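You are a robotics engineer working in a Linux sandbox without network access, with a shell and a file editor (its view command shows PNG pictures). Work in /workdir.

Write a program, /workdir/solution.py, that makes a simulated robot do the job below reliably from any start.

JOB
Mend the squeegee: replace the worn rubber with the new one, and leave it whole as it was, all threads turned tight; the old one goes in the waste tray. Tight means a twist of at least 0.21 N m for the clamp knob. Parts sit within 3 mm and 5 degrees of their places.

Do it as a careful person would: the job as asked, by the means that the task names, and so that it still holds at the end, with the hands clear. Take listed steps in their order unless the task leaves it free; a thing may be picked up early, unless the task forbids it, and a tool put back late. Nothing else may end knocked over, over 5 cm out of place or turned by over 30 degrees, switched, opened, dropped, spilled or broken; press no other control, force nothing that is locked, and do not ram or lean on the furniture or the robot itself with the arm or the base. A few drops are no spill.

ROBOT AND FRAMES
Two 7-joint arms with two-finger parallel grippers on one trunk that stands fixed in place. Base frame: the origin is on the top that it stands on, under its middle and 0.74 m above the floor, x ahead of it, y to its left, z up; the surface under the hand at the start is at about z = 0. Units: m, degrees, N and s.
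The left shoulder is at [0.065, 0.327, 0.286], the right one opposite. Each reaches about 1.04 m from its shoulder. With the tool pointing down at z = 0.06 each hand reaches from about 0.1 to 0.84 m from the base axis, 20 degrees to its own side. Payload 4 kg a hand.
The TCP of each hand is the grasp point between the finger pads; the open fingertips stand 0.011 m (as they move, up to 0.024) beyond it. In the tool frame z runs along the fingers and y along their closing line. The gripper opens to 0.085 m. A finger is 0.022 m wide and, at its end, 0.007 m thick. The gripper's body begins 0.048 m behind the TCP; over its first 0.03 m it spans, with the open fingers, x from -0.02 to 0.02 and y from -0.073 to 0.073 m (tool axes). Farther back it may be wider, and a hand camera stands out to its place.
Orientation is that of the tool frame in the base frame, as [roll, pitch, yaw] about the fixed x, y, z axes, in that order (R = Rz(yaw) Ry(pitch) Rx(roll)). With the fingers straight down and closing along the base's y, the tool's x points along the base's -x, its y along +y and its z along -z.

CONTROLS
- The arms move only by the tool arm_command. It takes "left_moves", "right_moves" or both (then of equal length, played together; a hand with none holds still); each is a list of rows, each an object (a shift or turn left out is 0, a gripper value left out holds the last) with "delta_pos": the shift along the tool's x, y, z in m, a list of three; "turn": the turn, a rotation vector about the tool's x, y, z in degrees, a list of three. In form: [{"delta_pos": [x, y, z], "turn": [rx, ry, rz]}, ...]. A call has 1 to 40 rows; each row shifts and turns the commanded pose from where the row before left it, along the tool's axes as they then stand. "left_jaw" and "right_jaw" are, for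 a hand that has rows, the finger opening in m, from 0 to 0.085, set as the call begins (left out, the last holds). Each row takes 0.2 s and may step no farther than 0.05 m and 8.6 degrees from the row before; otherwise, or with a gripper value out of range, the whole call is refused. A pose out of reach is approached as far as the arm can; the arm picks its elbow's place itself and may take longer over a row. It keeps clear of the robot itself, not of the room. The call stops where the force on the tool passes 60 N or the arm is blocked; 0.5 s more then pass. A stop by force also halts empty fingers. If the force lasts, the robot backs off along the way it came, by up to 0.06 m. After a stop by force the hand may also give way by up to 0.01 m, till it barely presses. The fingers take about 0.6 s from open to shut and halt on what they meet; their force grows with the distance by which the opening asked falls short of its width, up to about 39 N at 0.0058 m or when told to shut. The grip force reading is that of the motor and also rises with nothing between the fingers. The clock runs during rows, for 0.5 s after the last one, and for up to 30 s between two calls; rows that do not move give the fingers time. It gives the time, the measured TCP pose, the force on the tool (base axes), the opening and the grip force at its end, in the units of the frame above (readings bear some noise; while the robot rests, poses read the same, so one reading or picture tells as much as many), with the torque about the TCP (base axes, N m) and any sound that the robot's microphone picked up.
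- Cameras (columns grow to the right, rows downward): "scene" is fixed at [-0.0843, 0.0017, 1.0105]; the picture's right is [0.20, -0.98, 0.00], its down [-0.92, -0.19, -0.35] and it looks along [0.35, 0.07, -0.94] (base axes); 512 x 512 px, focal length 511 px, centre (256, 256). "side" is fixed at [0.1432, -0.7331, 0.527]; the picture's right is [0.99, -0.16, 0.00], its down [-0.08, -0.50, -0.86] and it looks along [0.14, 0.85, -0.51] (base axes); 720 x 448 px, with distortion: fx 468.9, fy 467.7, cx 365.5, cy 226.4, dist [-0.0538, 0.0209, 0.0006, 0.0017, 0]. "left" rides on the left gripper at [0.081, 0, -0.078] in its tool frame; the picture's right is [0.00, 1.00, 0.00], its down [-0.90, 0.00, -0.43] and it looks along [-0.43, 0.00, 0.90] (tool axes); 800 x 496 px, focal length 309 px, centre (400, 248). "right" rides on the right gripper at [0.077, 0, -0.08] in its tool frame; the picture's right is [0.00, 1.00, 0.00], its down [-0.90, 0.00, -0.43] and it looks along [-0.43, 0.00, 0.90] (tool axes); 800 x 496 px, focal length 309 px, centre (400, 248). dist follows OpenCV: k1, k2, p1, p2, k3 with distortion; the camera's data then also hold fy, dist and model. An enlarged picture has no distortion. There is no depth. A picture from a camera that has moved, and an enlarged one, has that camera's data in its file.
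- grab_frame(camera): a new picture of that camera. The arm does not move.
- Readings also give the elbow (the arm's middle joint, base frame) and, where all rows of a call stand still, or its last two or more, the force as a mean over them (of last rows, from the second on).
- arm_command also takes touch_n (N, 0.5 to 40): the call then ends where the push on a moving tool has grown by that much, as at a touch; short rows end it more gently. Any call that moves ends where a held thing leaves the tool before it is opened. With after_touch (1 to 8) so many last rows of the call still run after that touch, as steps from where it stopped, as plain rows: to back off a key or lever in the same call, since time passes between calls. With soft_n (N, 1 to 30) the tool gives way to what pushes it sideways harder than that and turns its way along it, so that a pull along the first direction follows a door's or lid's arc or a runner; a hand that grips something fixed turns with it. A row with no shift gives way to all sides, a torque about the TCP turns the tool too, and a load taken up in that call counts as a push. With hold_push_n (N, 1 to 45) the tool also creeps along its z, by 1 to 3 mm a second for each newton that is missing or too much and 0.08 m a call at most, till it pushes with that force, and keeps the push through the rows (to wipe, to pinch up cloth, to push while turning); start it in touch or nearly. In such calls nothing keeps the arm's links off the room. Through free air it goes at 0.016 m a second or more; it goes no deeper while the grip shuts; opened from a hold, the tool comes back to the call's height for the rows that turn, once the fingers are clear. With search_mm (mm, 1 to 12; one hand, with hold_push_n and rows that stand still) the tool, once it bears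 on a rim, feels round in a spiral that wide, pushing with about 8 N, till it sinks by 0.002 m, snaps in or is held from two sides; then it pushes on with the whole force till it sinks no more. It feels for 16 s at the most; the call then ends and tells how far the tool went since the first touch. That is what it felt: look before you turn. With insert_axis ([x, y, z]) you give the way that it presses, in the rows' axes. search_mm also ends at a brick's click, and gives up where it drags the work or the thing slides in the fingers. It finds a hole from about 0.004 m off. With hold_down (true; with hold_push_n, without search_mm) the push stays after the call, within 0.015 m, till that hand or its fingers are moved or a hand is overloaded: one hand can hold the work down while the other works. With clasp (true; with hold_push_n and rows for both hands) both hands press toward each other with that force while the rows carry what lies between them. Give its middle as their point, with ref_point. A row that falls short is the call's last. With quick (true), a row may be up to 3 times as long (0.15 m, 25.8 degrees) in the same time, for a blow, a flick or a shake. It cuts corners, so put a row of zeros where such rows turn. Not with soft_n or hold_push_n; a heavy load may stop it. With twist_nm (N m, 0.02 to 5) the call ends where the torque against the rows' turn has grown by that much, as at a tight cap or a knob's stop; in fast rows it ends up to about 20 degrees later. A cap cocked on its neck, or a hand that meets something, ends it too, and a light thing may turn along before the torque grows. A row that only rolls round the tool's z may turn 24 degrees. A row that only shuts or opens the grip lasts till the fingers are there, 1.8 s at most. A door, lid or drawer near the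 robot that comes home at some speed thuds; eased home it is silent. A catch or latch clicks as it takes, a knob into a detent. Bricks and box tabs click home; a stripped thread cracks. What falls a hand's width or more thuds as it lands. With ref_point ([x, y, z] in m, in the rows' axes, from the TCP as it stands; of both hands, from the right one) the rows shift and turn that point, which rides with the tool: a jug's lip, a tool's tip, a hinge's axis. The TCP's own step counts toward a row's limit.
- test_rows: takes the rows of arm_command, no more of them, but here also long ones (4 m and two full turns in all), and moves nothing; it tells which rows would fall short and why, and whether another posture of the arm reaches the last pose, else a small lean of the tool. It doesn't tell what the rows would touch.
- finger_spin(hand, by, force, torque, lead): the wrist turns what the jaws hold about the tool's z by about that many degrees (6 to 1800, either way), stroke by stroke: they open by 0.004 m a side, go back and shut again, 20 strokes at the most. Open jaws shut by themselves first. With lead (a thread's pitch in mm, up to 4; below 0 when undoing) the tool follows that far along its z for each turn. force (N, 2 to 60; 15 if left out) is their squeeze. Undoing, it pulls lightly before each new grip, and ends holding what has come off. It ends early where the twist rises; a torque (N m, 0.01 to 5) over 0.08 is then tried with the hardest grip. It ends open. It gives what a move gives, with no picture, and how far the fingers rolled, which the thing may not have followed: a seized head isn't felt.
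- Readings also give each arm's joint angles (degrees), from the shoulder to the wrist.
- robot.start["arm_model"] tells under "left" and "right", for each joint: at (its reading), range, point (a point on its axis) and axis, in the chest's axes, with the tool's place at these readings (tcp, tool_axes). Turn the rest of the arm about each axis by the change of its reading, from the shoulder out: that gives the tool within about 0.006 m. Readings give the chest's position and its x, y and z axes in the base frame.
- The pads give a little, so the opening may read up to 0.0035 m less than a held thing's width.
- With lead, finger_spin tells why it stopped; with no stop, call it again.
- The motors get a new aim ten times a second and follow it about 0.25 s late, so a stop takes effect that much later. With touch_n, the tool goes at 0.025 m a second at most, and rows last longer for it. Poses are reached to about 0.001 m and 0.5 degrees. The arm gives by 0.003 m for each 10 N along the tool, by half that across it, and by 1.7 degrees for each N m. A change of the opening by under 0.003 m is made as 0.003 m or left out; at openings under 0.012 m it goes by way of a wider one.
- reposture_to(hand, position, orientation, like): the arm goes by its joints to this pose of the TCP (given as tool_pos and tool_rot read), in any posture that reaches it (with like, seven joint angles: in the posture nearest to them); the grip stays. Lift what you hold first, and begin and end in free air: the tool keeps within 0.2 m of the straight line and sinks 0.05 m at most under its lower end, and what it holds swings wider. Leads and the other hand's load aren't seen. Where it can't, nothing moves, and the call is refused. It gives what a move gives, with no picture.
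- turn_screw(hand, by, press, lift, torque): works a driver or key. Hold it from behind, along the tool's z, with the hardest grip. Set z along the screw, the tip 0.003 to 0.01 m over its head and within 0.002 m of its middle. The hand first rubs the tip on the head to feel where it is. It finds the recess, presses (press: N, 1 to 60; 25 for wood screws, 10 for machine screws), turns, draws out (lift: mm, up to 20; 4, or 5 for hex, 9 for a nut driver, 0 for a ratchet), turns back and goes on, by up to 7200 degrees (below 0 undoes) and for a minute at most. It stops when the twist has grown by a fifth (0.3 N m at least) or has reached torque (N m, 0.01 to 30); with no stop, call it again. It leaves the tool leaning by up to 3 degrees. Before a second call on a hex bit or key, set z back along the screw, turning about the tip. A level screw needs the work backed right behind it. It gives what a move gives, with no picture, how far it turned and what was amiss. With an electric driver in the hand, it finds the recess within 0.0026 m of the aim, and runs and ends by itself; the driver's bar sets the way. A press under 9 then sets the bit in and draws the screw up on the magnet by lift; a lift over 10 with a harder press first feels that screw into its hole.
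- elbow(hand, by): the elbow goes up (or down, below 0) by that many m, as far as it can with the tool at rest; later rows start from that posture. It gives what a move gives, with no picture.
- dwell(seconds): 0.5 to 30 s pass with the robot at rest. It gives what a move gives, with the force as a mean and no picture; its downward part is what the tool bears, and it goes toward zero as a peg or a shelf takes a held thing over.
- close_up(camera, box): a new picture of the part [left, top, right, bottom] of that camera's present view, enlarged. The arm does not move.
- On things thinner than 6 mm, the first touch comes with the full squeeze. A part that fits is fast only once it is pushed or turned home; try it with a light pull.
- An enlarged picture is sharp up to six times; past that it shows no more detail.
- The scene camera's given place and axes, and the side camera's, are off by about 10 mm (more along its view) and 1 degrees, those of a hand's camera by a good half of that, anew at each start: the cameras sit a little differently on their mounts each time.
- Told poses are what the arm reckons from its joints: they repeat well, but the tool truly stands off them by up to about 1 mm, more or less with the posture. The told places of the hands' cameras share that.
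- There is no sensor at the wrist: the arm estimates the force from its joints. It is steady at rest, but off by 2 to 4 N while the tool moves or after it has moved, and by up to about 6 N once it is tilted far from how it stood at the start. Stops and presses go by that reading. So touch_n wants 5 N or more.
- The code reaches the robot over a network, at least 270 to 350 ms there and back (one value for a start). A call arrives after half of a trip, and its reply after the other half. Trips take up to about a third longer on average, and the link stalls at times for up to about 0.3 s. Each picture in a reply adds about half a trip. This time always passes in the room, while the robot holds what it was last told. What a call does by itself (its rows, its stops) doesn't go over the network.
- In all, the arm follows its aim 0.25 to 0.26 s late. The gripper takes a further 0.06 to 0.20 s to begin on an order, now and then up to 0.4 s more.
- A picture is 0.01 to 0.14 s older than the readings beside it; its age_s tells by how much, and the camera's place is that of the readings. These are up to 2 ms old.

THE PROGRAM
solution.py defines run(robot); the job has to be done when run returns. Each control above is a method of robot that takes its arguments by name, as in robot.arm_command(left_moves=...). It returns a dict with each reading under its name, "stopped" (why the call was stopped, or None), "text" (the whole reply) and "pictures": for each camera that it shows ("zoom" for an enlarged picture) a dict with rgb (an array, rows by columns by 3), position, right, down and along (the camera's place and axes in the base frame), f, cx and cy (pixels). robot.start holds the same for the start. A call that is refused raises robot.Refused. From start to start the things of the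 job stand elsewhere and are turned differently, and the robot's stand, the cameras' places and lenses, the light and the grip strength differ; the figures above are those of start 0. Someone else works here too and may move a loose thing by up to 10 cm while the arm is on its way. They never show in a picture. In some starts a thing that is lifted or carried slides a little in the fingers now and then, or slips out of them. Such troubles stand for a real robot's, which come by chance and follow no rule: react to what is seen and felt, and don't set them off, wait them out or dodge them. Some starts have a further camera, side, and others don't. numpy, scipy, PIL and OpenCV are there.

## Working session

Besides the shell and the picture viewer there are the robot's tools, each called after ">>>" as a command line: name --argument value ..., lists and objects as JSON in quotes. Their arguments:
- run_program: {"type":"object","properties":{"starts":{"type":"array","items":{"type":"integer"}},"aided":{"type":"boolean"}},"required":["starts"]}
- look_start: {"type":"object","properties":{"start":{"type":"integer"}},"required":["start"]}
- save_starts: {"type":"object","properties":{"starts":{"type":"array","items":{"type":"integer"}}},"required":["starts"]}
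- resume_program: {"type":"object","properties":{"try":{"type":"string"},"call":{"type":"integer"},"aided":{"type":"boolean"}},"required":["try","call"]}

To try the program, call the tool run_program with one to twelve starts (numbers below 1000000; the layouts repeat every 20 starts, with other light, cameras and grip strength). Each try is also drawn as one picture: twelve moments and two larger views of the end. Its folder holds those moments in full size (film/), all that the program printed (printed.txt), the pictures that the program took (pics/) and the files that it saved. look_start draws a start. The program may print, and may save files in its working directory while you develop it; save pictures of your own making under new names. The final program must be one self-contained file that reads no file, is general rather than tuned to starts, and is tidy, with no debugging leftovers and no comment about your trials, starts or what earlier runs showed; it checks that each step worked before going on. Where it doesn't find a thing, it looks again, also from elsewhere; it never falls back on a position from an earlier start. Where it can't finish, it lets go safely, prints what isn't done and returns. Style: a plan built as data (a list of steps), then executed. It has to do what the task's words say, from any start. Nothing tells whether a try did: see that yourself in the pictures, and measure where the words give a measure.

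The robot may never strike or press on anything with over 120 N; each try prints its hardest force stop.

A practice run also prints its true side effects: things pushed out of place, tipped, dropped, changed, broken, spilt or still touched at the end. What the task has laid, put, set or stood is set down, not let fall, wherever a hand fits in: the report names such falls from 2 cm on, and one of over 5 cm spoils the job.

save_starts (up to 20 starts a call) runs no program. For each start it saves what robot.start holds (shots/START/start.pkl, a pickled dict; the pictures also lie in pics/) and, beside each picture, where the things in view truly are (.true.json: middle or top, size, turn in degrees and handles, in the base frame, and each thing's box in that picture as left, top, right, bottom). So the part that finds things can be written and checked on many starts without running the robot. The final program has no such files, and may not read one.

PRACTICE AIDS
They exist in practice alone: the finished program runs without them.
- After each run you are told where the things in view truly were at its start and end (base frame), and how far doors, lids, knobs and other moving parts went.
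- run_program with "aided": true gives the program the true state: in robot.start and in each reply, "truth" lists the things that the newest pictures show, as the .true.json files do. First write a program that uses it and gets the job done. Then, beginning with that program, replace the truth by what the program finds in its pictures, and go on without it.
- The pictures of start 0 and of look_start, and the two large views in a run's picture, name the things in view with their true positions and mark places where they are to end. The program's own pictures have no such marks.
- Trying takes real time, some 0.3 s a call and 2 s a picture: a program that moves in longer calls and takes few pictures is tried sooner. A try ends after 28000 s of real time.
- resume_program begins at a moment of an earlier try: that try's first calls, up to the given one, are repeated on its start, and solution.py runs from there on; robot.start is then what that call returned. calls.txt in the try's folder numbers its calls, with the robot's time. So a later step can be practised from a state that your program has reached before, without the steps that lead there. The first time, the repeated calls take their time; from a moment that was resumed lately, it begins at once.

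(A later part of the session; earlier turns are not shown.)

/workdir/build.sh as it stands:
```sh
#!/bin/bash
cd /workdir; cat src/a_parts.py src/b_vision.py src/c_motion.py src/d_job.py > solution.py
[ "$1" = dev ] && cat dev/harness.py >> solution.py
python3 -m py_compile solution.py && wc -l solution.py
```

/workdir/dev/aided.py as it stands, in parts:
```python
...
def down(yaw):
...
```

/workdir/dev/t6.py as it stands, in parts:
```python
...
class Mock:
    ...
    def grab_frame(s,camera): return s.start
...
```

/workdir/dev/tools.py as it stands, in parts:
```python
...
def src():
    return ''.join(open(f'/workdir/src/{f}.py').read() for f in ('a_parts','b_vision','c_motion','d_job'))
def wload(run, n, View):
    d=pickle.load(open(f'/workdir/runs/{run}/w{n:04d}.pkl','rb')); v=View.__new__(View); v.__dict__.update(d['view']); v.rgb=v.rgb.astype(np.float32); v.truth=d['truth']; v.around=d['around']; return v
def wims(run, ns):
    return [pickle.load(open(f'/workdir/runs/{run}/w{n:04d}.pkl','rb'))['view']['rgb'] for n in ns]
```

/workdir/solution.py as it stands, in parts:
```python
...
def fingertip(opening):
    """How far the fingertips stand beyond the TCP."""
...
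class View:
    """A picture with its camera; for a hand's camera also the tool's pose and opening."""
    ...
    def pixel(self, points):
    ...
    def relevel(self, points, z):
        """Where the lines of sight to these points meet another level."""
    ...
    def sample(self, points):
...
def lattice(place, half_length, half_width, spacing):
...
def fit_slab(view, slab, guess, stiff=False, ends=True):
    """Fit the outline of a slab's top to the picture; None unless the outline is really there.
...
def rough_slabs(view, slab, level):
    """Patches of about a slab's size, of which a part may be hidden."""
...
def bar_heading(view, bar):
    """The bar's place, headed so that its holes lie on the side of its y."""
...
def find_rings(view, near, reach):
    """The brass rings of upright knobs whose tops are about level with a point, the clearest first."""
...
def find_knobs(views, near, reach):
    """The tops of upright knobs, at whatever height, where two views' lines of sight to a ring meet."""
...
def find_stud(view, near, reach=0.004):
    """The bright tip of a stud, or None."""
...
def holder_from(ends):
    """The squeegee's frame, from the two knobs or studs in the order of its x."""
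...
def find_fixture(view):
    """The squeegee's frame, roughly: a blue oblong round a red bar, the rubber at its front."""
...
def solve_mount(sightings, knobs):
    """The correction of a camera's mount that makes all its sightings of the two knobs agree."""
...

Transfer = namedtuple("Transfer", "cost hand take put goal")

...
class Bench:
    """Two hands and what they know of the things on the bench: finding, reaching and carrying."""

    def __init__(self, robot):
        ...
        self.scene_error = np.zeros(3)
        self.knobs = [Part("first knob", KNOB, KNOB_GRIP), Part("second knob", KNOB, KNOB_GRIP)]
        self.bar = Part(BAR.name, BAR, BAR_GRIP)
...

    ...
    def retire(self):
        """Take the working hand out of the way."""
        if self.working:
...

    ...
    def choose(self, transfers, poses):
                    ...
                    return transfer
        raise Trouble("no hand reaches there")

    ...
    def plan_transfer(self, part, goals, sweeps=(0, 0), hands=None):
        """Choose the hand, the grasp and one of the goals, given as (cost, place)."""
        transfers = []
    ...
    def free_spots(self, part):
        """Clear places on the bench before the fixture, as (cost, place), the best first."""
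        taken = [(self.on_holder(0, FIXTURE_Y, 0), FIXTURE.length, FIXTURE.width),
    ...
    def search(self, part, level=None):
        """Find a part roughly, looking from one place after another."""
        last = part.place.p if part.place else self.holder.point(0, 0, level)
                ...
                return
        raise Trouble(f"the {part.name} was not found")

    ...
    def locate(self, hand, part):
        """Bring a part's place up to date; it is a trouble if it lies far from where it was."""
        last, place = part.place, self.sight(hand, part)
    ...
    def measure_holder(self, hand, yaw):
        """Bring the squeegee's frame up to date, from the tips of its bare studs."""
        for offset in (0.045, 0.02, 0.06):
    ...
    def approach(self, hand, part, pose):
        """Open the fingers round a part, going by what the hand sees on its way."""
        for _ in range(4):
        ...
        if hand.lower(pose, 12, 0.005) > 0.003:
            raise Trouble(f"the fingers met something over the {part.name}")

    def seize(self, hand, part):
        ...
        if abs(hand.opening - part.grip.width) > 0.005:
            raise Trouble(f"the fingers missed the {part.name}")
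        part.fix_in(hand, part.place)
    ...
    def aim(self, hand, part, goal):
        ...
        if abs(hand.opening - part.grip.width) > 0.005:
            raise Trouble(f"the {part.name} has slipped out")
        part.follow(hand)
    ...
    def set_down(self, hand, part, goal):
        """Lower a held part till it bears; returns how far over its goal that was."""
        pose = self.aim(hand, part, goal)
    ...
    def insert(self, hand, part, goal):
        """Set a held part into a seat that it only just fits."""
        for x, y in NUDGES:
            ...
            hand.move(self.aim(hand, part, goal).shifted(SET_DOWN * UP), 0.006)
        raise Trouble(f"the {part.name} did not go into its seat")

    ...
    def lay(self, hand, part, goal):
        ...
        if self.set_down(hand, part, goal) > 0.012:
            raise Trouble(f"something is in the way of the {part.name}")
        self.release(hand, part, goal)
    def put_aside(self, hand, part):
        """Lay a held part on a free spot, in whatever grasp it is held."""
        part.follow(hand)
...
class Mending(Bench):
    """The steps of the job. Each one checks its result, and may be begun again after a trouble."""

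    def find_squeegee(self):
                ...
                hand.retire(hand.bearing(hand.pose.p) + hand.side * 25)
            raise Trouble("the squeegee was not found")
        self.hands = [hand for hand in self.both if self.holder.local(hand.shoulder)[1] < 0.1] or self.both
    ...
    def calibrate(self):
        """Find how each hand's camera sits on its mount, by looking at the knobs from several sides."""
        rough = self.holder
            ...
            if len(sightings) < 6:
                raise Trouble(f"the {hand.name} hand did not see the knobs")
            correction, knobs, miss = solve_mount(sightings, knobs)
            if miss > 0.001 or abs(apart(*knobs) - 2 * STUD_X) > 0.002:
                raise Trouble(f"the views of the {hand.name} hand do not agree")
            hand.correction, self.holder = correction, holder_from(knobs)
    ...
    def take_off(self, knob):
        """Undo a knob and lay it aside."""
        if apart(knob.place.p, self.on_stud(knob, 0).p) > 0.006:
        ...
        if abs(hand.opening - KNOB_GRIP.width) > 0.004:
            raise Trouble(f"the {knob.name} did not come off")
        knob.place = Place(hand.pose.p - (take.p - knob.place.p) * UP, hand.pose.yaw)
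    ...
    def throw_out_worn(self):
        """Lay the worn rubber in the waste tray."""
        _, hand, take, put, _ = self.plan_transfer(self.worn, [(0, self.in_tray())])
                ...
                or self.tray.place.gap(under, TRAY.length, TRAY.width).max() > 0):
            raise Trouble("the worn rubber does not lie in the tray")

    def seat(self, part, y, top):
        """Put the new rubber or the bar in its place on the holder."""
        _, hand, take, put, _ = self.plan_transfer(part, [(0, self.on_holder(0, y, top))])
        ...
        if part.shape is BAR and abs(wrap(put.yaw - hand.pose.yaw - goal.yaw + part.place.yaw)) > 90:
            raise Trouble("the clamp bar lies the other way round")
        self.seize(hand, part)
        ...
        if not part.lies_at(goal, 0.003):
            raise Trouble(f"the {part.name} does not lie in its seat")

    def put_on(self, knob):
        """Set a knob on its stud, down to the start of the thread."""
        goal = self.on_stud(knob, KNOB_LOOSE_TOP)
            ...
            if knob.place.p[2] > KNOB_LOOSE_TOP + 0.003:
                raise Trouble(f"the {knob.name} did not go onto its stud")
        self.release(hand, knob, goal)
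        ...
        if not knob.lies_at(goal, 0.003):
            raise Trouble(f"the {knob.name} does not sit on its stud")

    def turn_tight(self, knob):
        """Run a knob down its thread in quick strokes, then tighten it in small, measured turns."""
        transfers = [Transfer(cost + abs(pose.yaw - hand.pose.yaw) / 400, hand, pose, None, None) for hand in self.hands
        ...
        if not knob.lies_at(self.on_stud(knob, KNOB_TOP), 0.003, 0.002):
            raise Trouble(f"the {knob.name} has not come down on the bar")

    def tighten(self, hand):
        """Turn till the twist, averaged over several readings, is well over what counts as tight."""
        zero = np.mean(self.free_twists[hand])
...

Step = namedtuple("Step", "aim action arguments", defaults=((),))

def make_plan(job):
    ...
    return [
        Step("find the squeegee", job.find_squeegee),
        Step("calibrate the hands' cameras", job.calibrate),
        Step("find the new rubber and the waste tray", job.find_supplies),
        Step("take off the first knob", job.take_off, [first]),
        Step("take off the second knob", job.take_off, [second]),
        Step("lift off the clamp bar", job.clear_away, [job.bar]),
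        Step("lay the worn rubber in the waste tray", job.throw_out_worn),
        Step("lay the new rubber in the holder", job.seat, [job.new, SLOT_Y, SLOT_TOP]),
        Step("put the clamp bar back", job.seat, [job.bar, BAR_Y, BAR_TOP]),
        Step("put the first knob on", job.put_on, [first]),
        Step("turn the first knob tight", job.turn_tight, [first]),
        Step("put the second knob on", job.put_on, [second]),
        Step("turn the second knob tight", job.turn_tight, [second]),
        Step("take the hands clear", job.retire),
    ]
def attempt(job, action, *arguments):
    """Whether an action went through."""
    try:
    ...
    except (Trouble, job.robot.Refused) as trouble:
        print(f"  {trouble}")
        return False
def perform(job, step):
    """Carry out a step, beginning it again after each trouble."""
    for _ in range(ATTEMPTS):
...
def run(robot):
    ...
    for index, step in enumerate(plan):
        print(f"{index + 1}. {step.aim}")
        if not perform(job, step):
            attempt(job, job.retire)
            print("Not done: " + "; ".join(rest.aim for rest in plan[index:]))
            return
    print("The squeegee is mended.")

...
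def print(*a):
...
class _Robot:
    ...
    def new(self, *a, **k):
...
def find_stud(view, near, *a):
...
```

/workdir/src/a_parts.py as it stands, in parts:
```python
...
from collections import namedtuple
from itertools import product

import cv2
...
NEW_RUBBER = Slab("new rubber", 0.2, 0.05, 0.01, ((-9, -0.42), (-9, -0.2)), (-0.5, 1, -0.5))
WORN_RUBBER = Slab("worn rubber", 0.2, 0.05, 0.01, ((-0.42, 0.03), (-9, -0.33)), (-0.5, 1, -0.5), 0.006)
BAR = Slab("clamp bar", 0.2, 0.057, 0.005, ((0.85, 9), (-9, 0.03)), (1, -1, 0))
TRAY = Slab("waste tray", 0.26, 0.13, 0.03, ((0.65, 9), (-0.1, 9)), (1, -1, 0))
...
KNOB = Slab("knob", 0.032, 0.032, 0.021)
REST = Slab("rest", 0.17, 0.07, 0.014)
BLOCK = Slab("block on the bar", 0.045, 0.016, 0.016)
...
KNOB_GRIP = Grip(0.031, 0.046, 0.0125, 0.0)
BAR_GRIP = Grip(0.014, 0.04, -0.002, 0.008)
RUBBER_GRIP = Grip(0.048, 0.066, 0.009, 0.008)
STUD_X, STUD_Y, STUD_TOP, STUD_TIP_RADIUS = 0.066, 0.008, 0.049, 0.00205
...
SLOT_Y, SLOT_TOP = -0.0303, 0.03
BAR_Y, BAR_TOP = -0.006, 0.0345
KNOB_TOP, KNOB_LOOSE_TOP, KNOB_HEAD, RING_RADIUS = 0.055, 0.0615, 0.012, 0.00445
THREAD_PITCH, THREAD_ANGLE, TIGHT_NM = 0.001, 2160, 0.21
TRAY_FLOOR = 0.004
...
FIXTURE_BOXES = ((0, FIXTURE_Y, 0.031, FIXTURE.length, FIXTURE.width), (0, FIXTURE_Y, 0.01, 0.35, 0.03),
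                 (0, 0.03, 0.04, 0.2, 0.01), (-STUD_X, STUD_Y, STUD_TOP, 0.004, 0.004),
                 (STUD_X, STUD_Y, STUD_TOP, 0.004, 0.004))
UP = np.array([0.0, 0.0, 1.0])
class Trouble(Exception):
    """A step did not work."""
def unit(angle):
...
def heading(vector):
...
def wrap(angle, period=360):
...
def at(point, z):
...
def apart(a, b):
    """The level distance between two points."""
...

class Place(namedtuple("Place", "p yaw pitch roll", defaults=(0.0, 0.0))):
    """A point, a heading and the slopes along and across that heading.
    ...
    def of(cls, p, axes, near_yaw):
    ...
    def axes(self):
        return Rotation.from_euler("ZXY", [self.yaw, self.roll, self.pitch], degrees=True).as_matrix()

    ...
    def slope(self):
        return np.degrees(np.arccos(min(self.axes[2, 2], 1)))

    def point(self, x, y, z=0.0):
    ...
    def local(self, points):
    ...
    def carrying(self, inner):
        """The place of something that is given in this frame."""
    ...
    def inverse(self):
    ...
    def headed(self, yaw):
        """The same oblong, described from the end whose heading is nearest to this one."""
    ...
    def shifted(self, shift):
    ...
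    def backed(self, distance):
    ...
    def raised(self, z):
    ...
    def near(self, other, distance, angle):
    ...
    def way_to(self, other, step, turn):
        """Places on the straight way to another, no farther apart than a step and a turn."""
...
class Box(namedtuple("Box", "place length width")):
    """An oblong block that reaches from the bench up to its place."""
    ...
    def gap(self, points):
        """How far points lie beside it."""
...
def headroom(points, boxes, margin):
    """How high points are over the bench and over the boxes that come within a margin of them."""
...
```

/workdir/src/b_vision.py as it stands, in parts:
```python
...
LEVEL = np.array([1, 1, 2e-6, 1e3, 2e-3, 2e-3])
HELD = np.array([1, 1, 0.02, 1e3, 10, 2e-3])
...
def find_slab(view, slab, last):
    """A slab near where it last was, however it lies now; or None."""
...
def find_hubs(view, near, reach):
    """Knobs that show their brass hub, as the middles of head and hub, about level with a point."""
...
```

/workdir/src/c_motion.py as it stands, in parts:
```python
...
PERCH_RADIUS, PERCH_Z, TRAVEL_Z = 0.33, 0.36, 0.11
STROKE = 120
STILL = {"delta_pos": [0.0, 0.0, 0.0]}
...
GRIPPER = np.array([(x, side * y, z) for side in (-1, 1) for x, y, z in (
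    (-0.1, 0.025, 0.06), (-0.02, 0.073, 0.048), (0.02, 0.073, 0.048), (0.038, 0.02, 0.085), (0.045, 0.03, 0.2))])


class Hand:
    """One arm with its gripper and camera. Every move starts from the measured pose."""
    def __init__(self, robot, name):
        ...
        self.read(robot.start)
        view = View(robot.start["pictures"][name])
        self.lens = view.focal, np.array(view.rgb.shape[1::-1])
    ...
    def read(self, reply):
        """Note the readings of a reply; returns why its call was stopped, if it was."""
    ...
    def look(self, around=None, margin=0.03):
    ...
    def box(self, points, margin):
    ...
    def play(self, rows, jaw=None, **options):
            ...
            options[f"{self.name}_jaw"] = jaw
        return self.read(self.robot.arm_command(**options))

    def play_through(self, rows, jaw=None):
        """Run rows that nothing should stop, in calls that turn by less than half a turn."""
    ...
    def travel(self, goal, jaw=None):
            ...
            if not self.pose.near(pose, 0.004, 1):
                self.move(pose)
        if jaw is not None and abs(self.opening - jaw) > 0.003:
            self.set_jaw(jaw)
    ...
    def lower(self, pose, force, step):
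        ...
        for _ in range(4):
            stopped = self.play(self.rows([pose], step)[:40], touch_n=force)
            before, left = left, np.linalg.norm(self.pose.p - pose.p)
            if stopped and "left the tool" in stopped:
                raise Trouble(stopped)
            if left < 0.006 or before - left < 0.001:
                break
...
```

```bash
cd /workdir; cat > src/d_job.py <<'E'


# ------------------------------------------------------------------------------------ handling

HOVER, LOOK_Z, CLEARANCE = 0.055, 0.18, 0.01
NUDGES = ((0, 0), (0, 0), (1, 0), (-1, 0), (0, 1), (0, -1))

Transfer = namedtuple("Transfer", "cost hand tilt take put goal")


class Part:
    """A loose slab: where it was last seen and, while it is held, where it sits in the tool.

    It is askew unless it is known to lie flat, with its top at one of its usual levels.
    """

    def __init__(self, shape, grip=None, seats=()):
        self.name, self.shape, self.grip, self.seats = shape.name, shape, grip, seats
        self.place = self.in_tool = None
        self.askew = False
        self.body = np.array(list(product(np.linspace(-0.5, 0.5, int(shape.length / 0.012) + 2) * shape.length,
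                                          np.linspace(-0.5, 0.5, 5) * shape.width, (0, -shape.thickness))))

    def levels(self):
        return self.shape.thickness, *self.seats

    def boxes(self):
        points = self.place.points(self.body)
        top = Place(at(points.mean(axis=0), points[:, 2].max()), self.place.yaw)
        block = [Box(top.backed(BLOCK.thickness), BLOCK.length, BLOCK.width)] if self.shape is BAR else []
        return [Box(top, self.shape.length, self.shape.width)] + block

    def tilts(self):
        """The tilts of the tool with which it may be taken and put down."""
        return [(tilt, tilt) for tilt in (0, 10, 20, 28, 35)]

    def yaws(self, place):
        return wrap(place.yaw, 180) + np.arange(-360, 361, 180)

    def grasp(self, place, yaw, tilt):
        """The tool's pose that holds it at a place."""
        place, lean = place.headed(yaw), np.radians(tilt)
        rise = fingertip(self.grip.width) * np.cos(lean) + 0.011 * np.sin(lean) - self.grip.depth
        return place._replace(p=place.point(-self.grip.aside, 0, rise), pitch=place.pitch + tilt)

    def tips(self, opening):
        """The outer corners of the fingertips, in the tool's frame."""
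        half = opening / 2 + 0.007
        return np.array(list(product((-0.011, 0.011), (-half, half), (-fingertip(self.grip.width),))))

    def aim(self, pose, goal):
        """The tool's pose, near this one, that brings it to a goal as it sits in the fingers."""
        return goal.headed(pose.yaw + self.in_tool.yaw).carrying(self.in_tool.inverse())

    def is_in(self, hand):
        return abs(hand.opening - self.grip.width) < 0.005

    def lies_at(self, goal):
        turn = wrap(self.place.yaw - goal.yaw, 360 if self.shape is BAR else 180)
        return not self.askew and np.linalg.norm(self.place.p - goal.p) < 0.003 and (self.shape is KNOB or abs(turn) < 3)


class Knob(Part):
    """A clamp knob. It stands upright, or it has tumbled onto its side (pitch 90) or its head (180)."""

    def __init__(self, name, stud_x):
        super().__init__(KNOB, KNOB_GRIP)
        self.name, self.stud_x = name, stud_x
        self.wound = THREAD_ANGLE

    def top_on_stud(self):
        return np.interp(self.wound, (0, THREAD_ANGLE), (KNOB_LOOSE_TOP, KNOB_TOP))

    def wind(self, angle):
        self.wound = np.clip(self.wound + angle, 0, THREAD_ANGLE)
        self.place = Place(at(self.place.p, self.top_on_stud()), 0.0)

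    def levels(self):
        return KNOB.thickness, self.top_on_stud()

    def tilts(self):
        """A tumbled knob is rolled over by about a quarter turn on its way."""
        return [(tilt, 65) for tilt in (-25, -15, -5)] if self.place.slope > 45 else [(0, 0)]

    def yaws(self, place):
        if 45 < place.slope < 135:
            return wrap(place.yaw + 180) + np.arange(-360, 361, 360)
        return np.arange(-400, 401, 20)

    def grasp(self, place, yaw, tilt):
        yaw = place.headed(yaw).yaw if 45 < place.slope < 135 else yaw
        beyond = self.grip.depth - KNOB_HEAD / 2 if tilt == 0 else 0.003
        return Place(place.point(0, 0, -KNOB_HEAD / 2), yaw, tilt).backed(fingertip(self.grip.width) - beyond)

    def aim(self, pose, goal):
        return pose.shifted(goal.point(0, 0, -KNOB_HEAD / 2) - pose.carrying(self.in_tool).point(0, 0, -KNOB_HEAD / 2))


class Bench:
    """Two hands and what they know of the things on the bench: finding, reaching and carrying."""

    def __init__(self, robot):
        self.robot = robot
        self.both = [Hand(robot, "right"), Hand(robot, "left")]
        self.hands, self.hand, self.held = [], None, None
        self.holder = self.rest = self.scene = None
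        self.scene_error = np.zeros(3)
        self.knobs = [Knob("first knob", -STUD_X), Knob("second knob", STUD_X)]
        self.bar = Part(BAR, BAR_GRIP, [BAR_TOP])
        self.worn = Part(WORN_RUBBER, RUBBER_GRIP, [SLOT_TOP, TRAY_FLOOR + WORN_RUBBER.thickness])
        self.new = Part(NEW_RUBBER, RUBBER_GRIP, [SLOT_TOP, REST.thickness + NEW_RUBBER.thickness])
        self.tray = Part(TRAY)

    def on_holder(self, x, y, z):
        return Place(self.holder.point(x, y, z), self.holder.yaw)

    def on_stud(self, knob, z=None):
        return self.on_holder(knob.stud_x, STUD_Y, z or knob.top_on_stud())

    def boxes(self, but):
        """All that stands on the bench but for one part; the fixture's plate comes first."""
        boxes = [Box(self.on_holder(x, y, top), *size) for x, y, top, *size in FIXTURE_BOXES] + [self.rest]
        return boxes + [box for part in (*self.knobs, self.bar, self.worn, self.new, self.tray)
                        if part is not but for box in part.boxes()]

    def on_fixture(self, part):
        return self.boxes(part)[0].gap(part.place.p) == 0

    # Choosing

    def retire(self):
        """Take the working hand out of the way."""
        if self.hand:
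            self.hand.retire(self.hand.side * 75)
        self.hand = None

    def use(self, hand):
        if hand is not self.hand:
            self.retire()
        self.hand = hand

    def choose(self, transfers, sweeps=(0, 0)):
        """Take up the easiest transfer whose poses its arm confirms; a sweep is a stroke at one of them."""
        ranked = sorted((t for t in transfers if np.isfinite(t.cost)), key=lambda t: t.cost + 1.5 * (t.hand is not self.hand))
        for hand in dict.fromkeys(t.hand for t in ranked):
            self.use(hand)
            options = [t for t in ranked if t.hand is hand]
            while options:
                best = options[0]
                poses = [best.take, best.take.turned(sweeps[0]), best.put, best.put.turned(sweeps[1])]
                if hand.can_reach(poses):
                    return best
                bad = best.put if hand.can_reach(poses[:2]) else best.take
                options = [t for t in options if t.take is not bad and t.put is not bad]
        raise Trouble("no hand reaches there")

    def crowding(self, part, pose, boxes):
        """How near a grasp comes to other things, and to the leaflet behind the fixture."""
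        body = pose.points(GRIPPER)
        if headroom(body, boxes, 0.008).min() < 0.004:
            return np.inf
        x, y, z = self.holder.local(body).T
        behind = np.max(y[(np.abs(x) < 0.3) & (z < 0.28)] - 0.085, initial=0)
        return (behind / 0.01) ** 2 + 2 * np.sum(headroom(pose.points(part.tips(part.grip.opening)), boxes, 0.003) < 0)

    def stances(self, hand, part, place, tilt, sweep=0):
        """The grasps of a part at a place, as (cost, pose)."""
        found, boxes = [], self.boxes(part)
        for yaw in part.yaws(place):
            pose = part.grasp(place, yaw, tilt)
            poses = [pose.turned(angle) for angle in {0, sweep / 2, sweep}]
            strain = max(hand.strain(each) for each in poses + [pose.shifted(0.1 * UP)])
            if np.isfinite(strain):
                found.append((strain + max(self.crowding(part, each, boxes) for each in poses), pose))
        return found

    def plan_transfer(self, part, goals, sweeps=(0, 0)):
        """Choose the hand, the grasp and one of the goals, given as (cost, place)."""
        transfers = []
        for hand, (rank, (tilt, last_tilt)) in product(self.hands, enumerate(part.tilts())):
            takes = self.stances(hand, part, part.place, tilt, sweeps[0])
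            for goal_cost, goal in goals if takes else ():
                for (first, take), (second, put) in product(takes, self.stances(hand, part, goal, last_tilt, sweeps[1])):
                    turn = put.yaw - take.yaw - sweeps[0]
                    if part.shape is not BAR or abs(wrap(turn - goal.yaw + part.place.yaw)) < 90:
                        way = rank + abs(turn) / 60 + abs(take.yaw - hand.pose.yaw) / 400
                        transfers.append(Transfer(goal_cost + first + second + way, hand, tilt, take, put, goal))
        return self.choose(transfers, sweeps)

    def free_spots(self, part):
        """Clear places on the bench before the fixture, as (cost, place), the best first."""
        taken, feet = self.boxes(part), [at(hand.shoulder, 0) for hand in self.both]
        ground = ConvexHull(np.vstack([box.corners for box in taken] + feet)[:, :2]).equations
        taken += [Box(Place(foot, 0), 0.14, 0.14) for foot in feet] + [Box(Place(np.zeros(3), 0), 0.13, 0.1)]
        if part.shape is KNOB and self.on_fixture(self.bar):
            # Leave the bar its spot and the rubbers their ways.
            taken += [Box(spot, BAR.length, BAR.width) for _, spot in self.free_spots(self.bar)[:1]]
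            slot = self.holder.point(0, SLOT_Y)
            taken += [Box(Place((slot + end) / 2, heading(end - slot)), apart(slot, end), NEW_RUBBER.width)
                      for end in (self.tray.place.p, self.new.place.p)]

        centres = lattice(self.on_holder(0, -0.16, 0), 0.3, 0.15, 0.01).reshape(-1, 3)
        points = centres[:, None] + Place(np.zeros(3), self.holder.yaw).points(part.body[::2])
        room = np.min([box.gap(points).min(axis=1) for box in taken], axis=0)
        colours = np.log(self.scene.sample(points + self.scene_error) + 4)
        colours -= np.median(colours[room > 0], axis=(0, 1))
        clutter = ((np.ptp(colours, axis=-1) > 0.25) | (np.abs(colours[..., 1]) > 0.6)).mean(axis=1)
        elbow_room = np.min([np.linalg.norm(centres - foot, axis=1) for foot in [*feet, np.zeros(3)]], axis=0)
        costs = (np.linalg.norm(centres - self.holder.p, axis=1) / 0.15 + np.linalg.norm(centres - part.place.p, axis=1) / 0.15
                 + 3 * clutter + (np.maximum(0.04 - room, 0) / 0.02) ** 2 + (np.maximum(0.17 - elbow_room, 0) / 0.03) ** 2)
        costs[(centres[:, :2] @ ground[:, :2].T + ground[:, 2]).max(axis=1) > 0] = np.inf
        costs[room < (0.022 if part.shape is KNOB else 0.012)] = np.inf

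        spots = []
        while np.isfinite(costs.min()) and len(spots) < 5:
            best = centres[costs.argmin()]
            spots.append((costs.min(), Place(at(best, part.shape.thickness), self.holder.yaw)))
            costs[np.linalg.norm(centres - best, axis=1) < 0.045] = np.inf
        return spots

    # Finding

    def look_at_scene(self):
        self.scene = View(self.robot.grab_frame(camera="scene")["pictures"]["scene"])
        return self.scene

    def views_over(self, point):
        """Wide views of the hands' cameras from several sides of a point."""
        for hand in sorted(self.hands, key=lambda hand: hand is not self.hand):
            poses = [Place(at(point, 0.22), self.holder.yaw + turn) for turn in range(-450, 451, 90)]
            for pose in sorted(poses, key=lambda pose: abs(pose.yaw - hand.pose.yaw)):
                if hand.strain(pose) < 2 and self.holder.local(pose.p)[1] < 0.05:
                    self.use(hand)
                    if hand.can_reach([pose]):
                        hand.travel(pose, 0.085)
                        yield hand.look()

    def wide_views(self, near):
        """Views from over a point, of the whole scene and from before the fixture."""
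        yield from self.views_over(near)
        self.retire()
        yield self.look_at_scene()
        yield from self.views_over(self.holder.point(0, -0.1))

    def spot(self, part, view, reach):
        """Note a part's rough place if a wide view shows it; returns whether it does."""
        last = part.place
        if part.shape is KNOB:
            tops = [ring for z in (KNOB.thickness, 0.05) for ring in find_rings(view, at(last.p, z), 0.16)]
            tops += [head for head, _ in find_hubs(view, at(last.p, KNOB.thickness), 0.16)]
            found = [Place(top, 0.0) for top in tops if not self.is_other_knob(part, top, 0.025)]
        else:
            found = [place.headed(last.yaw) for place in rough_slabs(view, part.shape, last.p[2])]
        place = min(found, key=lambda place: apart(place.p, last.p), default=None)
        if place is None or apart(place.p, last.p) > reach:
            return False
        part.place, part.askew = place.shifted(-self.scene_error * (view is self.scene)), True
        return True

    def search(self, part, reach=0.25):
        """Find a part roughly, looking from one place after another."""
        if not any(self.spot(part, view, reach) for view in self.wide_views(part.place.p)):
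            raise Trouble(f"the {part.name} was not found")

    def is_other_knob(self, knob, point, distance):
        return any(apart(other.place.p, point) < distance for other in self.knobs if other is not knob)

    def sight_knob(self, knob):
        """One view confirms a knob's place; if it has changed, a second one tells how it lies."""
        hand, last = self.hand, knob.place
        view = hand.look(last.p, 0.06)
        if knob.askew or not any(apart(ring, last.p) < 0.002 for ring in find_rings(view, last.p, 0.003)):
            pose = hand.pose
            hand.move(pose.shifted(np.copysign(0.05, -pose.axes[:, 1] @ self.holder.axes[:, 1]) * pose.axes[:, 1]), rests=2)
            found = find_knobs([view, hand.look(last.p, 0.06)], last.p, 0.04)
            hand.move(pose)
            found = [place for place in found if not self.is_other_knob(knob, place.p, 0.018)]
            if not found:
                return False
            knob.place = min(found, key=lambda place: round(apart(place.p, last.p), 2))
        knob.askew = True
        for level in knob.levels():
            if knob.place.slope < 45 and abs(knob.place.p[2] - level) < 0.0035:
                for ring in find_rings(view, view.relevel(knob.place.p, level), 0.003)[:1]:
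                    knob.place, knob.askew = Place(ring, 0.0), False
        return True

    def sight_slab(self, part):
        view, slack = self.hand.look(), 2 if part.shape.fray else 1
        place = find_slab(view, part.shape, part.place)
        if place is None:
            return self.spot(part, view, 0.15)
        level, flat = min(part.levels(), key=lambda level: abs(level - place.p[2])), None
        if abs(level - place.p[2]) < 0.003 * slack and abs(place.pitch) < 1.6 * slack and abs(place.roll) < 4 * slack:
            flat = fit_slab(view, part.shape, Place(view.relevel(place.p, level), place.yaw), LEVEL)
        part.place, part.askew = flat or place, flat is None
        if part.shape is BAR:
            part.place = bar_heading(view, part.place)
        return True

    def sight(self, part):
        """Note the exact place of a part under the hand; returns whether it was seen."""
        return self.sight_knob(part) if part.shape is KNOB else self.sight_slab(part)

    def locate(self, part):
        """Bring a part's place up to date; it is a trouble if it lies far from where it was."""
        last, seen = part.place, self.sight(part)
        if not seen:
            self.search(part)
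        if not seen or apart(part.place.p, last.p) > 0.035 or abs(part.place.slope - last.slope) > 45:
            raise Trouble(f"the {part.name} does not lie as expected")

    def measure_holder(self, yaw):
        """Bring the squeegee's frame up to date, from the tips of its bare studs."""
        for ahead in (0.035, 0.06, 0.02):
            self.hand.travel(Place(at(self.holder.point(0, STUD_Y) + ahead * unit(yaw), LOOK_Z), yaw), 0.085)
            guesses = [self.on_stud(knob, STUD_TOP).p for knob in self.knobs]
            tips = [find_stud(self.hand.look(guess, 0.012), guess) for guess in guesses]
            if all(tip is not None for tip in tips) and abs(apart(*tips) - 2 * STUD_X) < 0.001:
                self.holder = holder_from(tips)
                return

    # Taking, carrying and putting down

    def approach(self, part, transfer):
        """Open the fingers round a part, going by what the hand sees on its way."""
        hand, pose = self.hand, transfer.take
        for _ in range(4):
            hand.travel(pose.backed(HOVER), part.grip.opening)
            self.locate(part)
            last, pose = pose, part.grasp(part.place, pose.yaw, transfer.tilt)
            if pose.near(last, 0.006, 5):
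                break
        if part.askew:
            # Its height is less sure, so feel for what it lies on. The fingers lengthen as they shut.
            growth = fingertip(part.grip.width) - fingertip(part.grip.opening)
            hand.move(pose.backed(0.04))
            hand.lower(pose.backed(-0.003 - growth), 8, 0.004)
            hand.move(hand.pose.backed(0.001 + growth))
        else:
            hand.move(pose.backed(0.02), rests=2)
            if hand.lower(pose, 12, 0.005) > 0.003:
                raise Trouble(f"the fingers met something over the {part.name}")

    def seize(self, part):
        self.hand.set_jaw(0.0)
        if not part.is_in(self.hand):
            part.askew = True
            raise Trouble(f"the fingers missed the {part.name}")
        part.in_tool = self.hand.pose.inverse().carrying(part.place)
        if part.shape is not KNOB:
            part.in_tool = part.in_tool._replace(roll=0.0)
        self.held = part
        self.see_in_hand(part, hanging=False)

    def see_in_hand(self, part, hanging=True):
        """Measure anew where a held part sits in the fingers, in which it may have slid."""
        hand = self.hand
        if not part.is_in(hand):
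            raise Trouble(f"the {part.name} has slipped out")
        last, place = hand.pose.carrying(part.in_tool), None
        if part.shape is not KNOB:
            place = fit_slab(hand.look(), part.shape, last, HELD)
        elif abs(hand.pose.pitch) < 3 and last.slope < 10:
            view = hand.look(last.p, 0.025)
            for ring in find_rings(view, last.p, 0.012)[:1]:
                # One view can't tell a knob that has sunk from one that is nearer the camera.
                eye, x = hand.pose.local(view.eye)[0], hand.pose.local(ring)[0]
                stretch = max((part.in_tool.p[0] - eye) / (x - eye), 1) if hanging else 1
                place = last._replace(p=view.eye + (ring - view.eye) * stretch)
        if place and np.linalg.norm(place.p - last.p) < 0.02:
            part.in_tool = hand.pose.inverse().carrying(place)

    def carry(self, part, put):
        """Lift a held part and take it over to a pose, low over what lies on the way."""
        hand, boxes = self.hand, self.boxes(part)
        way = [hand.pose] + hand.pose.way_to(put, 0.015, 6)
        load = np.vstack([part.in_tool.points(part.body), part.tips(part.grip.width + 0.006), GRIPPER])
        heights = np.array([pose.p[2] + CLEARANCE - headroom(pose.points(load), boxes, 0.01).min() for pose in way])
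        heights = np.minimum(np.maximum.accumulate(heights), np.maximum.accumulate(heights[::-1])[::-1])
        steps = np.arange(len(way))
        heights = (heights - 0.012 * np.abs(steps - steps[:, None])).max(axis=1)
        way = [pose._replace(p=at(pose.p, z)) for pose, z in zip(way, heights)]
        hand.move(way[0], step=0.008)
        hand.move(*way[1:], step=0.03)

    def set_down(self, part, put, goal):
        """Lower a held part till it bears; returns how far over its goal that was."""
        self.see_in_hand(part)
        pose = part.aim(put, goal)
        self.hand.settle(pose.raised(max(self.hand.pose.p[2], pose.p[2] + 0.005)))
        return self.hand.lower(pose.shifted(-0.004 * UP), 5, 0.002) - 0.004

    def insert(self, part, put, goal):
        """Set a held part into a seat that it only just fits."""
        height = self.hand.pose.p[2]
        for x, y in NUDGES:
            if self.set_down(part, put, goal._replace(p=goal.point(0.0008 * x, 0.0008 * y))) < 0.003:
                return
            self.hand.move(self.hand.pose.raised(height), step=0.006)
        raise Trouble(f"the {part.name} did not go into its seat")

    def release(self, part, goal):
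        """Open the fingers, draw back and see where the part lies."""
        place = self.hand.pose.carrying(part.in_tool)
        part.place, part.askew = Place(at(place.p, goal.p[2]), place.yaw), False
        self.hand.set_jaw(part.grip.opening)
        self.held = None
        self.hand.move(self.hand.pose.backed(HOVER), step=0.02)
        self.locate(part)

    def lay(self, part, put, goal):
        """Carry a held part to a goal and leave it there."""
        self.carry(part, part.aim(put, goal))
        if self.set_down(part, put, goal) > 0.012:
            raise Trouble(f"something is in the way of the {part.name}")
        self.release(part, goal)

    def put_aside(self, part):
        """Lay a held part on a free spot, in whatever grasp it is held."""
        hand, pose = self.hand, self.hand.pose
        part.place = pose.carrying(part.in_tool)
        puts = [(cost, part.aim(pose, spot), spot) for cost, spot in self.free_spots(part)]
        transfer = self.choose([Transfer(cost + hand.strain(put), hand, None, pose, put, spot) for cost, put, spot in puts])
        self.lay(part, transfer.put, transfer.goal)

    def let_go(self):
        """After a trouble: set down what is held, open the fingers, rise and see what has become of it."""
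        if self.held and self.held.is_in(self.hand):
            try:
                self.put_aside(self.held)
            except Trouble:
                if self.held and self.held.is_in(self.hand):
                    self.hand.lower(self.hand.pose._replace(p=at(self.hand.pose.p, 0.02)), 5, 0.003)
        hand, part, self.held = self.hand, self.held, None
        if part:
            place = hand.pose.carrying(part.in_tool)
            part.place, part.askew = Place(at(place.p, part.shape.thickness), place.yaw), True
        if hand and not hand.perched:
            hand.set_jaw(part.grip.opening if part else min(hand.opening + 0.016, 0.085))
            hand.move(hand.pose.raised(TRAVEL_Z), step=0.02)
        if part and not self.sight(part):
            self.search(part)
E
cat > src/e_steps.py <<'E'


# --------------------------------------------------------------------------------------- the job


class Mending(Bench):
    """The steps of the job. Each one checks its result, and may be begun again after a trouble."""

    def find_squeegee(self):
        for hand in self.both:
            hand.move(hand.pose.raised(PERCH_Z))
        self.holder = find_fixture(self.look_at_scene())
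        if self.holder is None:
            for hand in self.both:
                hand.retire(hand.bearing(hand.pose.p) + hand.side * 25)
            raise Trouble("the squeegee was not found")
        self.hands = [hand for hand in self.both if self.holder.local(hand.shoulder)[1] < 0.1] or self.both
        for hand in self.both:
            hand.retire(hand.side * 75 if hand in self.hands else 0)
        self.holder = find_fixture(self.look_at_scene()) or self.holder

    def calibrate(self):
        """Find how each hand's camera sits on its mount, by looking at the knobs from several sides."""
        rough = self.holder
        for hand in sorted(self.hands, key=lambda hand: apart(hand.shoulder, rough.p)):
            self.use(hand)
            yaws = rough.yaw + np.arange(-540, 541, 180)
            first = min(yaws, key=lambda yaw: abs(yaw - hand.bearing(rough.p) - hand.side * 90))
            sightings = []
            for turn, z, aside in ((0, 0.2, -0.03), (0, 0.11, 0), (90, 0.16, -0.03), (180, 0.11, -0.02), (180, 0.2, 0)):
                pose = Place(self.holder.point(0, aside, z), first + hand.side * turn)
                if not hand.can_reach([pose]):
                    continue
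                hand.travel(pose)
                knobs = [self.on_stud(knob).p for knob in self.knobs]
                view = hand.look(knobs, 0.045)
                rings = [find_rings(view, knob, 0.045) for knob in knobs]
                sightings += [(view, index, view.pixel(found[0])) for index, found in enumerate(rings) if found]
                if all(rings) and len(sightings) == 2:
                    self.holder = holder_from([found[0] for found in rings])
            if len(sightings) < 6:
                raise Trouble(f"the {hand.name} hand did not see the knobs")
            correction, knobs, miss = solve_mount(sightings, knobs)
            if miss > 0.001 or abs(apart(*knobs) - 2 * STUD_X) > 0.002:
                raise Trouble(f"the views of the {hand.name} hand do not agree")
            hand.correction, self.holder = correction, holder_from(knobs)

        self.scene_error = (find_fixture(self.scene) or rough).p - self.holder.p
        for knob in self.knobs:
            knob.place = self.on_stud(knob)
        self.bar.place = self.on_holder(0, BAR_Y, BAR_TOP)
        self.worn.place = self.on_holder(0, SLOT_Y, SLOT_TOP)

    def find_supplies(self):
        for part in (self.new, self.tray):
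            part.place = self.on_holder(0, -0.1, part.levels()[-1])
            if not self.spot(part, self.scene, 0.6):
                self.search(part, 0.6)
        self.rest = Box(self.new.place.backed(-NEW_RUBBER.thickness), REST.length, REST.width)

    def take_off(self, knob):
        """Undo a knob and lay it aside."""
        if knob.place.slope > 45 or apart(knob.place.p, self.on_stud(knob).p) > 0.004:
            return self.clear_away(knob)
        transfer = self.plan_transfer(knob, self.free_spots(knob), (STROKE, 0))
        hand = transfer.hand
        self.approach(knob, transfer)
        while knob.wound > 0 and not knob.askew:
            hand.stroke(STROKE)
            knob.wind(-STROKE)
        # The last strokes pull at the knob, for which it is taken deeper.
        hand.move(hand.pose.backed(-0.004))
        for _ in range(2 * THREAD_ANGLE // STROKE):
            if hand.read(self.robot.finger_spin(hand=hand.name, by=-STROKE, force=30, torque=0.6, lead=-1000 * THREAD_PITCH)):
                break
            hand.roll(transfer.take.yaw - hand.pose.yaw, KNOB_GRIP.opening - 0.004)
        if not knob.is_in(hand):
            raise Trouble(f"the {knob.name} did not come off")
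        knob.wound = 0
        knob.place = Place(hand.pose.point(0, 0, KNOB_GRIP.depth - fingertip(KNOB_GRIP.width)), 0.0)
        self.seize(knob)
        self.lay_aside(knob, transfer)

    def clear_away(self, part):
        """Take a part up and lay it on a free spot."""
        transfer = self.plan_transfer(part, self.free_spots(part))
        self.approach(part, transfer)
        self.seize(part)
        self.lay_aside(part, transfer)

    def lay_aside(self, part, transfer):
        self.lay(part, transfer.put, transfer.goal)
        if part.askew:
            raise Trouble(f"the {part.name} does not lie flat on the bench")

    def worn_is_in_tray(self):
        return self.worn.place.p[2] < 0.022 and self.tray.boxes()[0].gap(self.worn.boxes()[0].corners).max() < 0.003

    def throw_out_worn(self):
        """Lay the worn rubber in the waste tray."""
        level = TRAY_FLOOR + WORN_RUBBER.thickness
        transfer = self.plan_transfer(self.worn, [(0, self.tray.place.backed(level - TRAY.thickness))])
        self.hand.travel(transfer.put.raised(LOOK_Z), 0.085)
        self.locate(self.tray)
        if self.worn_is_in_tray():
            return
        self.approach(self.worn, transfer)
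        self.seize(self.worn)
        self.lay(self.worn, transfer.put, self.tray.place.backed(level - TRAY.thickness))
        self.hand.move(self.hand.pose.raised(LOOK_Z), jaw=0.085)
        self.locate(self.tray)
        if not self.worn_is_in_tray():
            raise Trouble("the worn rubber does not lie in the tray")

    def seat(self, part, y, top):
        """Put the new rubber or the bar in its place on the holder."""
        if part.lies_at(self.on_holder(0, y, top)):
            return
        transfer = self.plan_transfer(part, [(0, self.on_holder(0, y, top))])
        if not self.on_fixture(part):
            self.measure_holder(transfer.put.yaw)
        goal, planned = self.on_holder(0, y, top), part.place
        self.approach(part, transfer)
        if part.shape is BAR and abs(wrap(part.place.yaw - planned.yaw)) > 90:
            raise Trouble("the clamp bar lies the other way round")
        self.seize(part)
        self.carry(part, part.aim(transfer.put, goal))
        self.insert(part, transfer.put, goal)
        self.release(part, goal)
        if not part.lies_at(goal):
            raise Trouble(f"the {part.name} does not lie in its seat")

    def put_on(self, knob):
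        """Set a knob on its stud, down to the start of the thread."""
        if knob.lies_at(self.on_stud(knob)):
            return
        if knob.askew or self.on_fixture(knob):
            self.take_off(knob)
        goal, tip = self.on_stud(knob), self.on_stud(knob, STUD_TOP).p
        transfer = self.plan_transfer(knob, [(0, goal)], (0, -STROKE))
        hand = transfer.hand
        hand.travel(transfer.put.raised(0.14).shifted(0.035 * unit(transfer.put.yaw)), KNOB_GRIP.opening)
        seen = find_stud(hand.look(tip, 0.012), tip)
        if seen is not None:
            goal = goal._replace(p=at(seen, KNOB_LOOSE_TOP))
        self.approach(knob, transfer)
        self.seize(knob)
        self.carry(knob, knob.aim(transfer.put, goal))
        if self.set_down(knob, transfer.put, goal) > 0.003:
            hand.play([STILL] * 3, hold_push_n=8, search_mm=3)
            if np.linalg.norm(hand.pose.carrying(knob.in_tool).p - goal.p) > 0.0045:
                raise Trouble(f"the {knob.name} did not go onto its stud")
        self.release(knob, goal)
        if not knob.lies_at(self.on_stud(knob)):
            raise Trouble(f"the {knob.name} does not sit on its stud")

    def turn_tight(self, knob):
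        """Run a knob down its thread in quick strokes, then tighten it in small, measured turns."""
        self.put_on(knob)
        transfer = self.choose([Transfer(cost + abs(pose.yaw - hand.pose.yaw) / 400, hand, 0, pose, pose, None)
                                for hand in self.hands for cost, pose in self.stances(hand, knob, knob.place, 0, -STROKE)],
                               (-STROKE, 0))
        hand = transfer.hand
        self.approach(knob, transfer)
        if knob.askew:
            raise Trouble(f"the {knob.name} has not followed its thread")
        while knob.wound < THREAD_ANGLE - STROKE:
            hand.idle_twists.append(hand.stroke(-STROKE))
            knob.wind(STROKE)
        self.tighten(knob)
        hand.set_jaw(KNOB_GRIP.opening)
        hand.move(hand.pose.backed(HOVER), step=0.02)
        self.locate(knob)
        if not knob.lies_at(self.on_stud(knob, KNOB_TOP)):
            raise Trouble(f"the {knob.name} has not come down on the bar")

    def tighten(self, knob):
        """Turn till the twist, averaged over several readings, is well over what counts as tight."""
        hand = self.hand
        zero = np.median(hand.idle_twists)
        knob.wind(STROKE)
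        for _ in range(6):
            hand.set_jaw(0.0)
            turned, twists = 0.0, [0.0] * 8
            while turned < STROKE:
                angle = min(6.0 if np.mean(twists[-3:]) < 0.5 * TIGHT_NM else 1.5, STROKE - turned)
                hand.roll(-angle, rise=-THREAD_PITCH * angle / 360)
                turned += angle
                twists.append(hand.twist - zero)
                if np.mean(twists[-8:]) > 1.5 * TIGHT_NM:
                    return
            if np.mean(twists[-16:]) > 1.25 * TIGHT_NM:
                return
            hand.roll(STROKE, KNOB_GRIP.opening - 0.004)
        raise Trouble(f"the {knob.name} does not get tight")


Step = namedtuple("Step", "aim action arguments", defaults=((),))
ATTEMPTS = 12


def make_plan(job):
    first, second = job.knobs
    return [
        Step("find the squeegee", job.find_squeegee),
        Step("calibrate the hands' cameras", job.calibrate),
        Step("find the new rubber and the waste tray", job.find_supplies),
        Step("take off the first knob", job.take_off, [first]),
        Step("take off the second knob", job.take_off, [second]),
        Step("lift off the clamp bar", job.clear_away, [job.bar]),
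        Step("lay the worn rubber in the waste tray", job.throw_out_worn),
        Step("lay the new rubber in the holder", job.seat, [job.new, SLOT_Y, SLOT_TOP]),
        Step("put the clamp bar back", job.seat, [job.bar, BAR_Y, BAR_TOP]),
        Step("put the first knob on", job.put_on, [first]),
        Step("turn the first knob tight", job.turn_tight, [first]),
        Step("put the second knob on", job.put_on, [second]),
        Step("turn the second knob tight", job.turn_tight, [second]),
        Step("take the hands clear", job.retire),
    ]


def attempt(job, action, *arguments):
    """Whether an action went through."""
    try:
        action(*arguments)
        return True
    except (Trouble, job.robot.Refused) as trouble:
        print(f"   {trouble}")
        return False


def perform(job, step):
    """Carry out a step, beginning it again after each trouble."""
    for _ in range(ATTEMPTS):
        if attempt(job, step.action, *step.arguments):
            return True
        attempt(job, job.let_go)
    return False


def run(robot):
    job = Mending(robot)
    plan = make_plan(job)
    for index, step in enumerate(plan):
        print(f"{index + 1}. {step.aim}")
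        if not perform(job, step):
            attempt(job, job.retire)
            print("Not done: " + "; ".join(rest.aim for rest in plan[index:]))
            return
    print("The squeegee is mended.")
E
python3 - <<'E'
s=open('/workdir/src/c_motion.py').read()
s=s.replace("(0.038, 0.02, 0.085), (0.045, 0.03, 0.2))])","(0.038, 0.02, 0.085),\n    (0.045, 0.03, 0.2), (0.045, 0.03, 0.35))])")
s=s.replace('''        return self.read(self.robot.arm_command(**options))

    def play_through''','''        stopped = self.read(self.robot.arm_command(**options))
        if stopped and "left the tool" in stopped:
            self.opening = 0.0
            raise Trouble("what the hand held has slipped out")
        return stopped

    def play_through''')
s=s.replace('''            stopped = self.play(self.rows([pose], step)[:40], touch_n=force)
            before, left = left, np.linalg.norm(self.pose.p - pose.p)
            if stopped and "left the tool" in stopped:
                raise Trouble(stopped)
''','''            self.play(self.rows([pose], step)[:40], touch_n=force)
            before, left = left, np.linalg.norm(self.pose.p - pose.p)
''')
s=s.replace('''                self.move(pose)
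        if jaw is not None''','''                self.move(pose, jaw=jaw)
        if jaw is not None''')
open('/workdir/src/c_motion.py','w').write(s)
s=open('/workdir/src/a_parts.py').read()
s=s.replace("from itertools import product\n","from functools import lru_cache\nfrom itertools import product\n")
s=s.replace('''class Place(named''','''@lru_cache(maxsize=4096)
def rotation(yaw, pitch, roll):
    return Rotation.from_euler("ZXY", [yaw, roll, pitch], degrees=True).as_matrix()


class Place(named''')
s=s.replace('''return Rotation.from_euler("ZXY", [self.yaw, self.roll, self.pitch], degrees=True).as_matrix()''','return rotation(self.yaw, self.pitch, self.roll)')
s=s.replace("np.arccos(min(self.axes[2, 2], 1))","np.arccos(np.clip(self.axes[2, 2], -1, 1))")
open('/workdir/src/a_parts.py','w').write(s)
s=open('/workdir/dev/tools.py').read()
s=s.replace("'d_job'))","'d_job','e_steps'))")
s=s.replace("v.truth=d['truth']; v.around=d['around']; return v","""v.truth=d['truth']; v.around=d['around']
    G=View.__init__.__globals__
    if len(v.tool)==3: v.tool=(G['Place'].of(v.tool[0],v.tool[1]@G['FLIP'],0),v.tool[2])
    else: v.tool=(G['Place'](*v.tool[0]),v.tool[1])
    return v""")
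open('/workdir/dev/tools.py','w').write(s)
E
sed -i 's#src/d_job.py#src/d_job.py src/e_steps.py#' build.sh; ./build.sh; python3 -m pyflakes solution.py 2>&1 | head
```

```text
1366 solution.py
python3.13: No module named pyflakes
```

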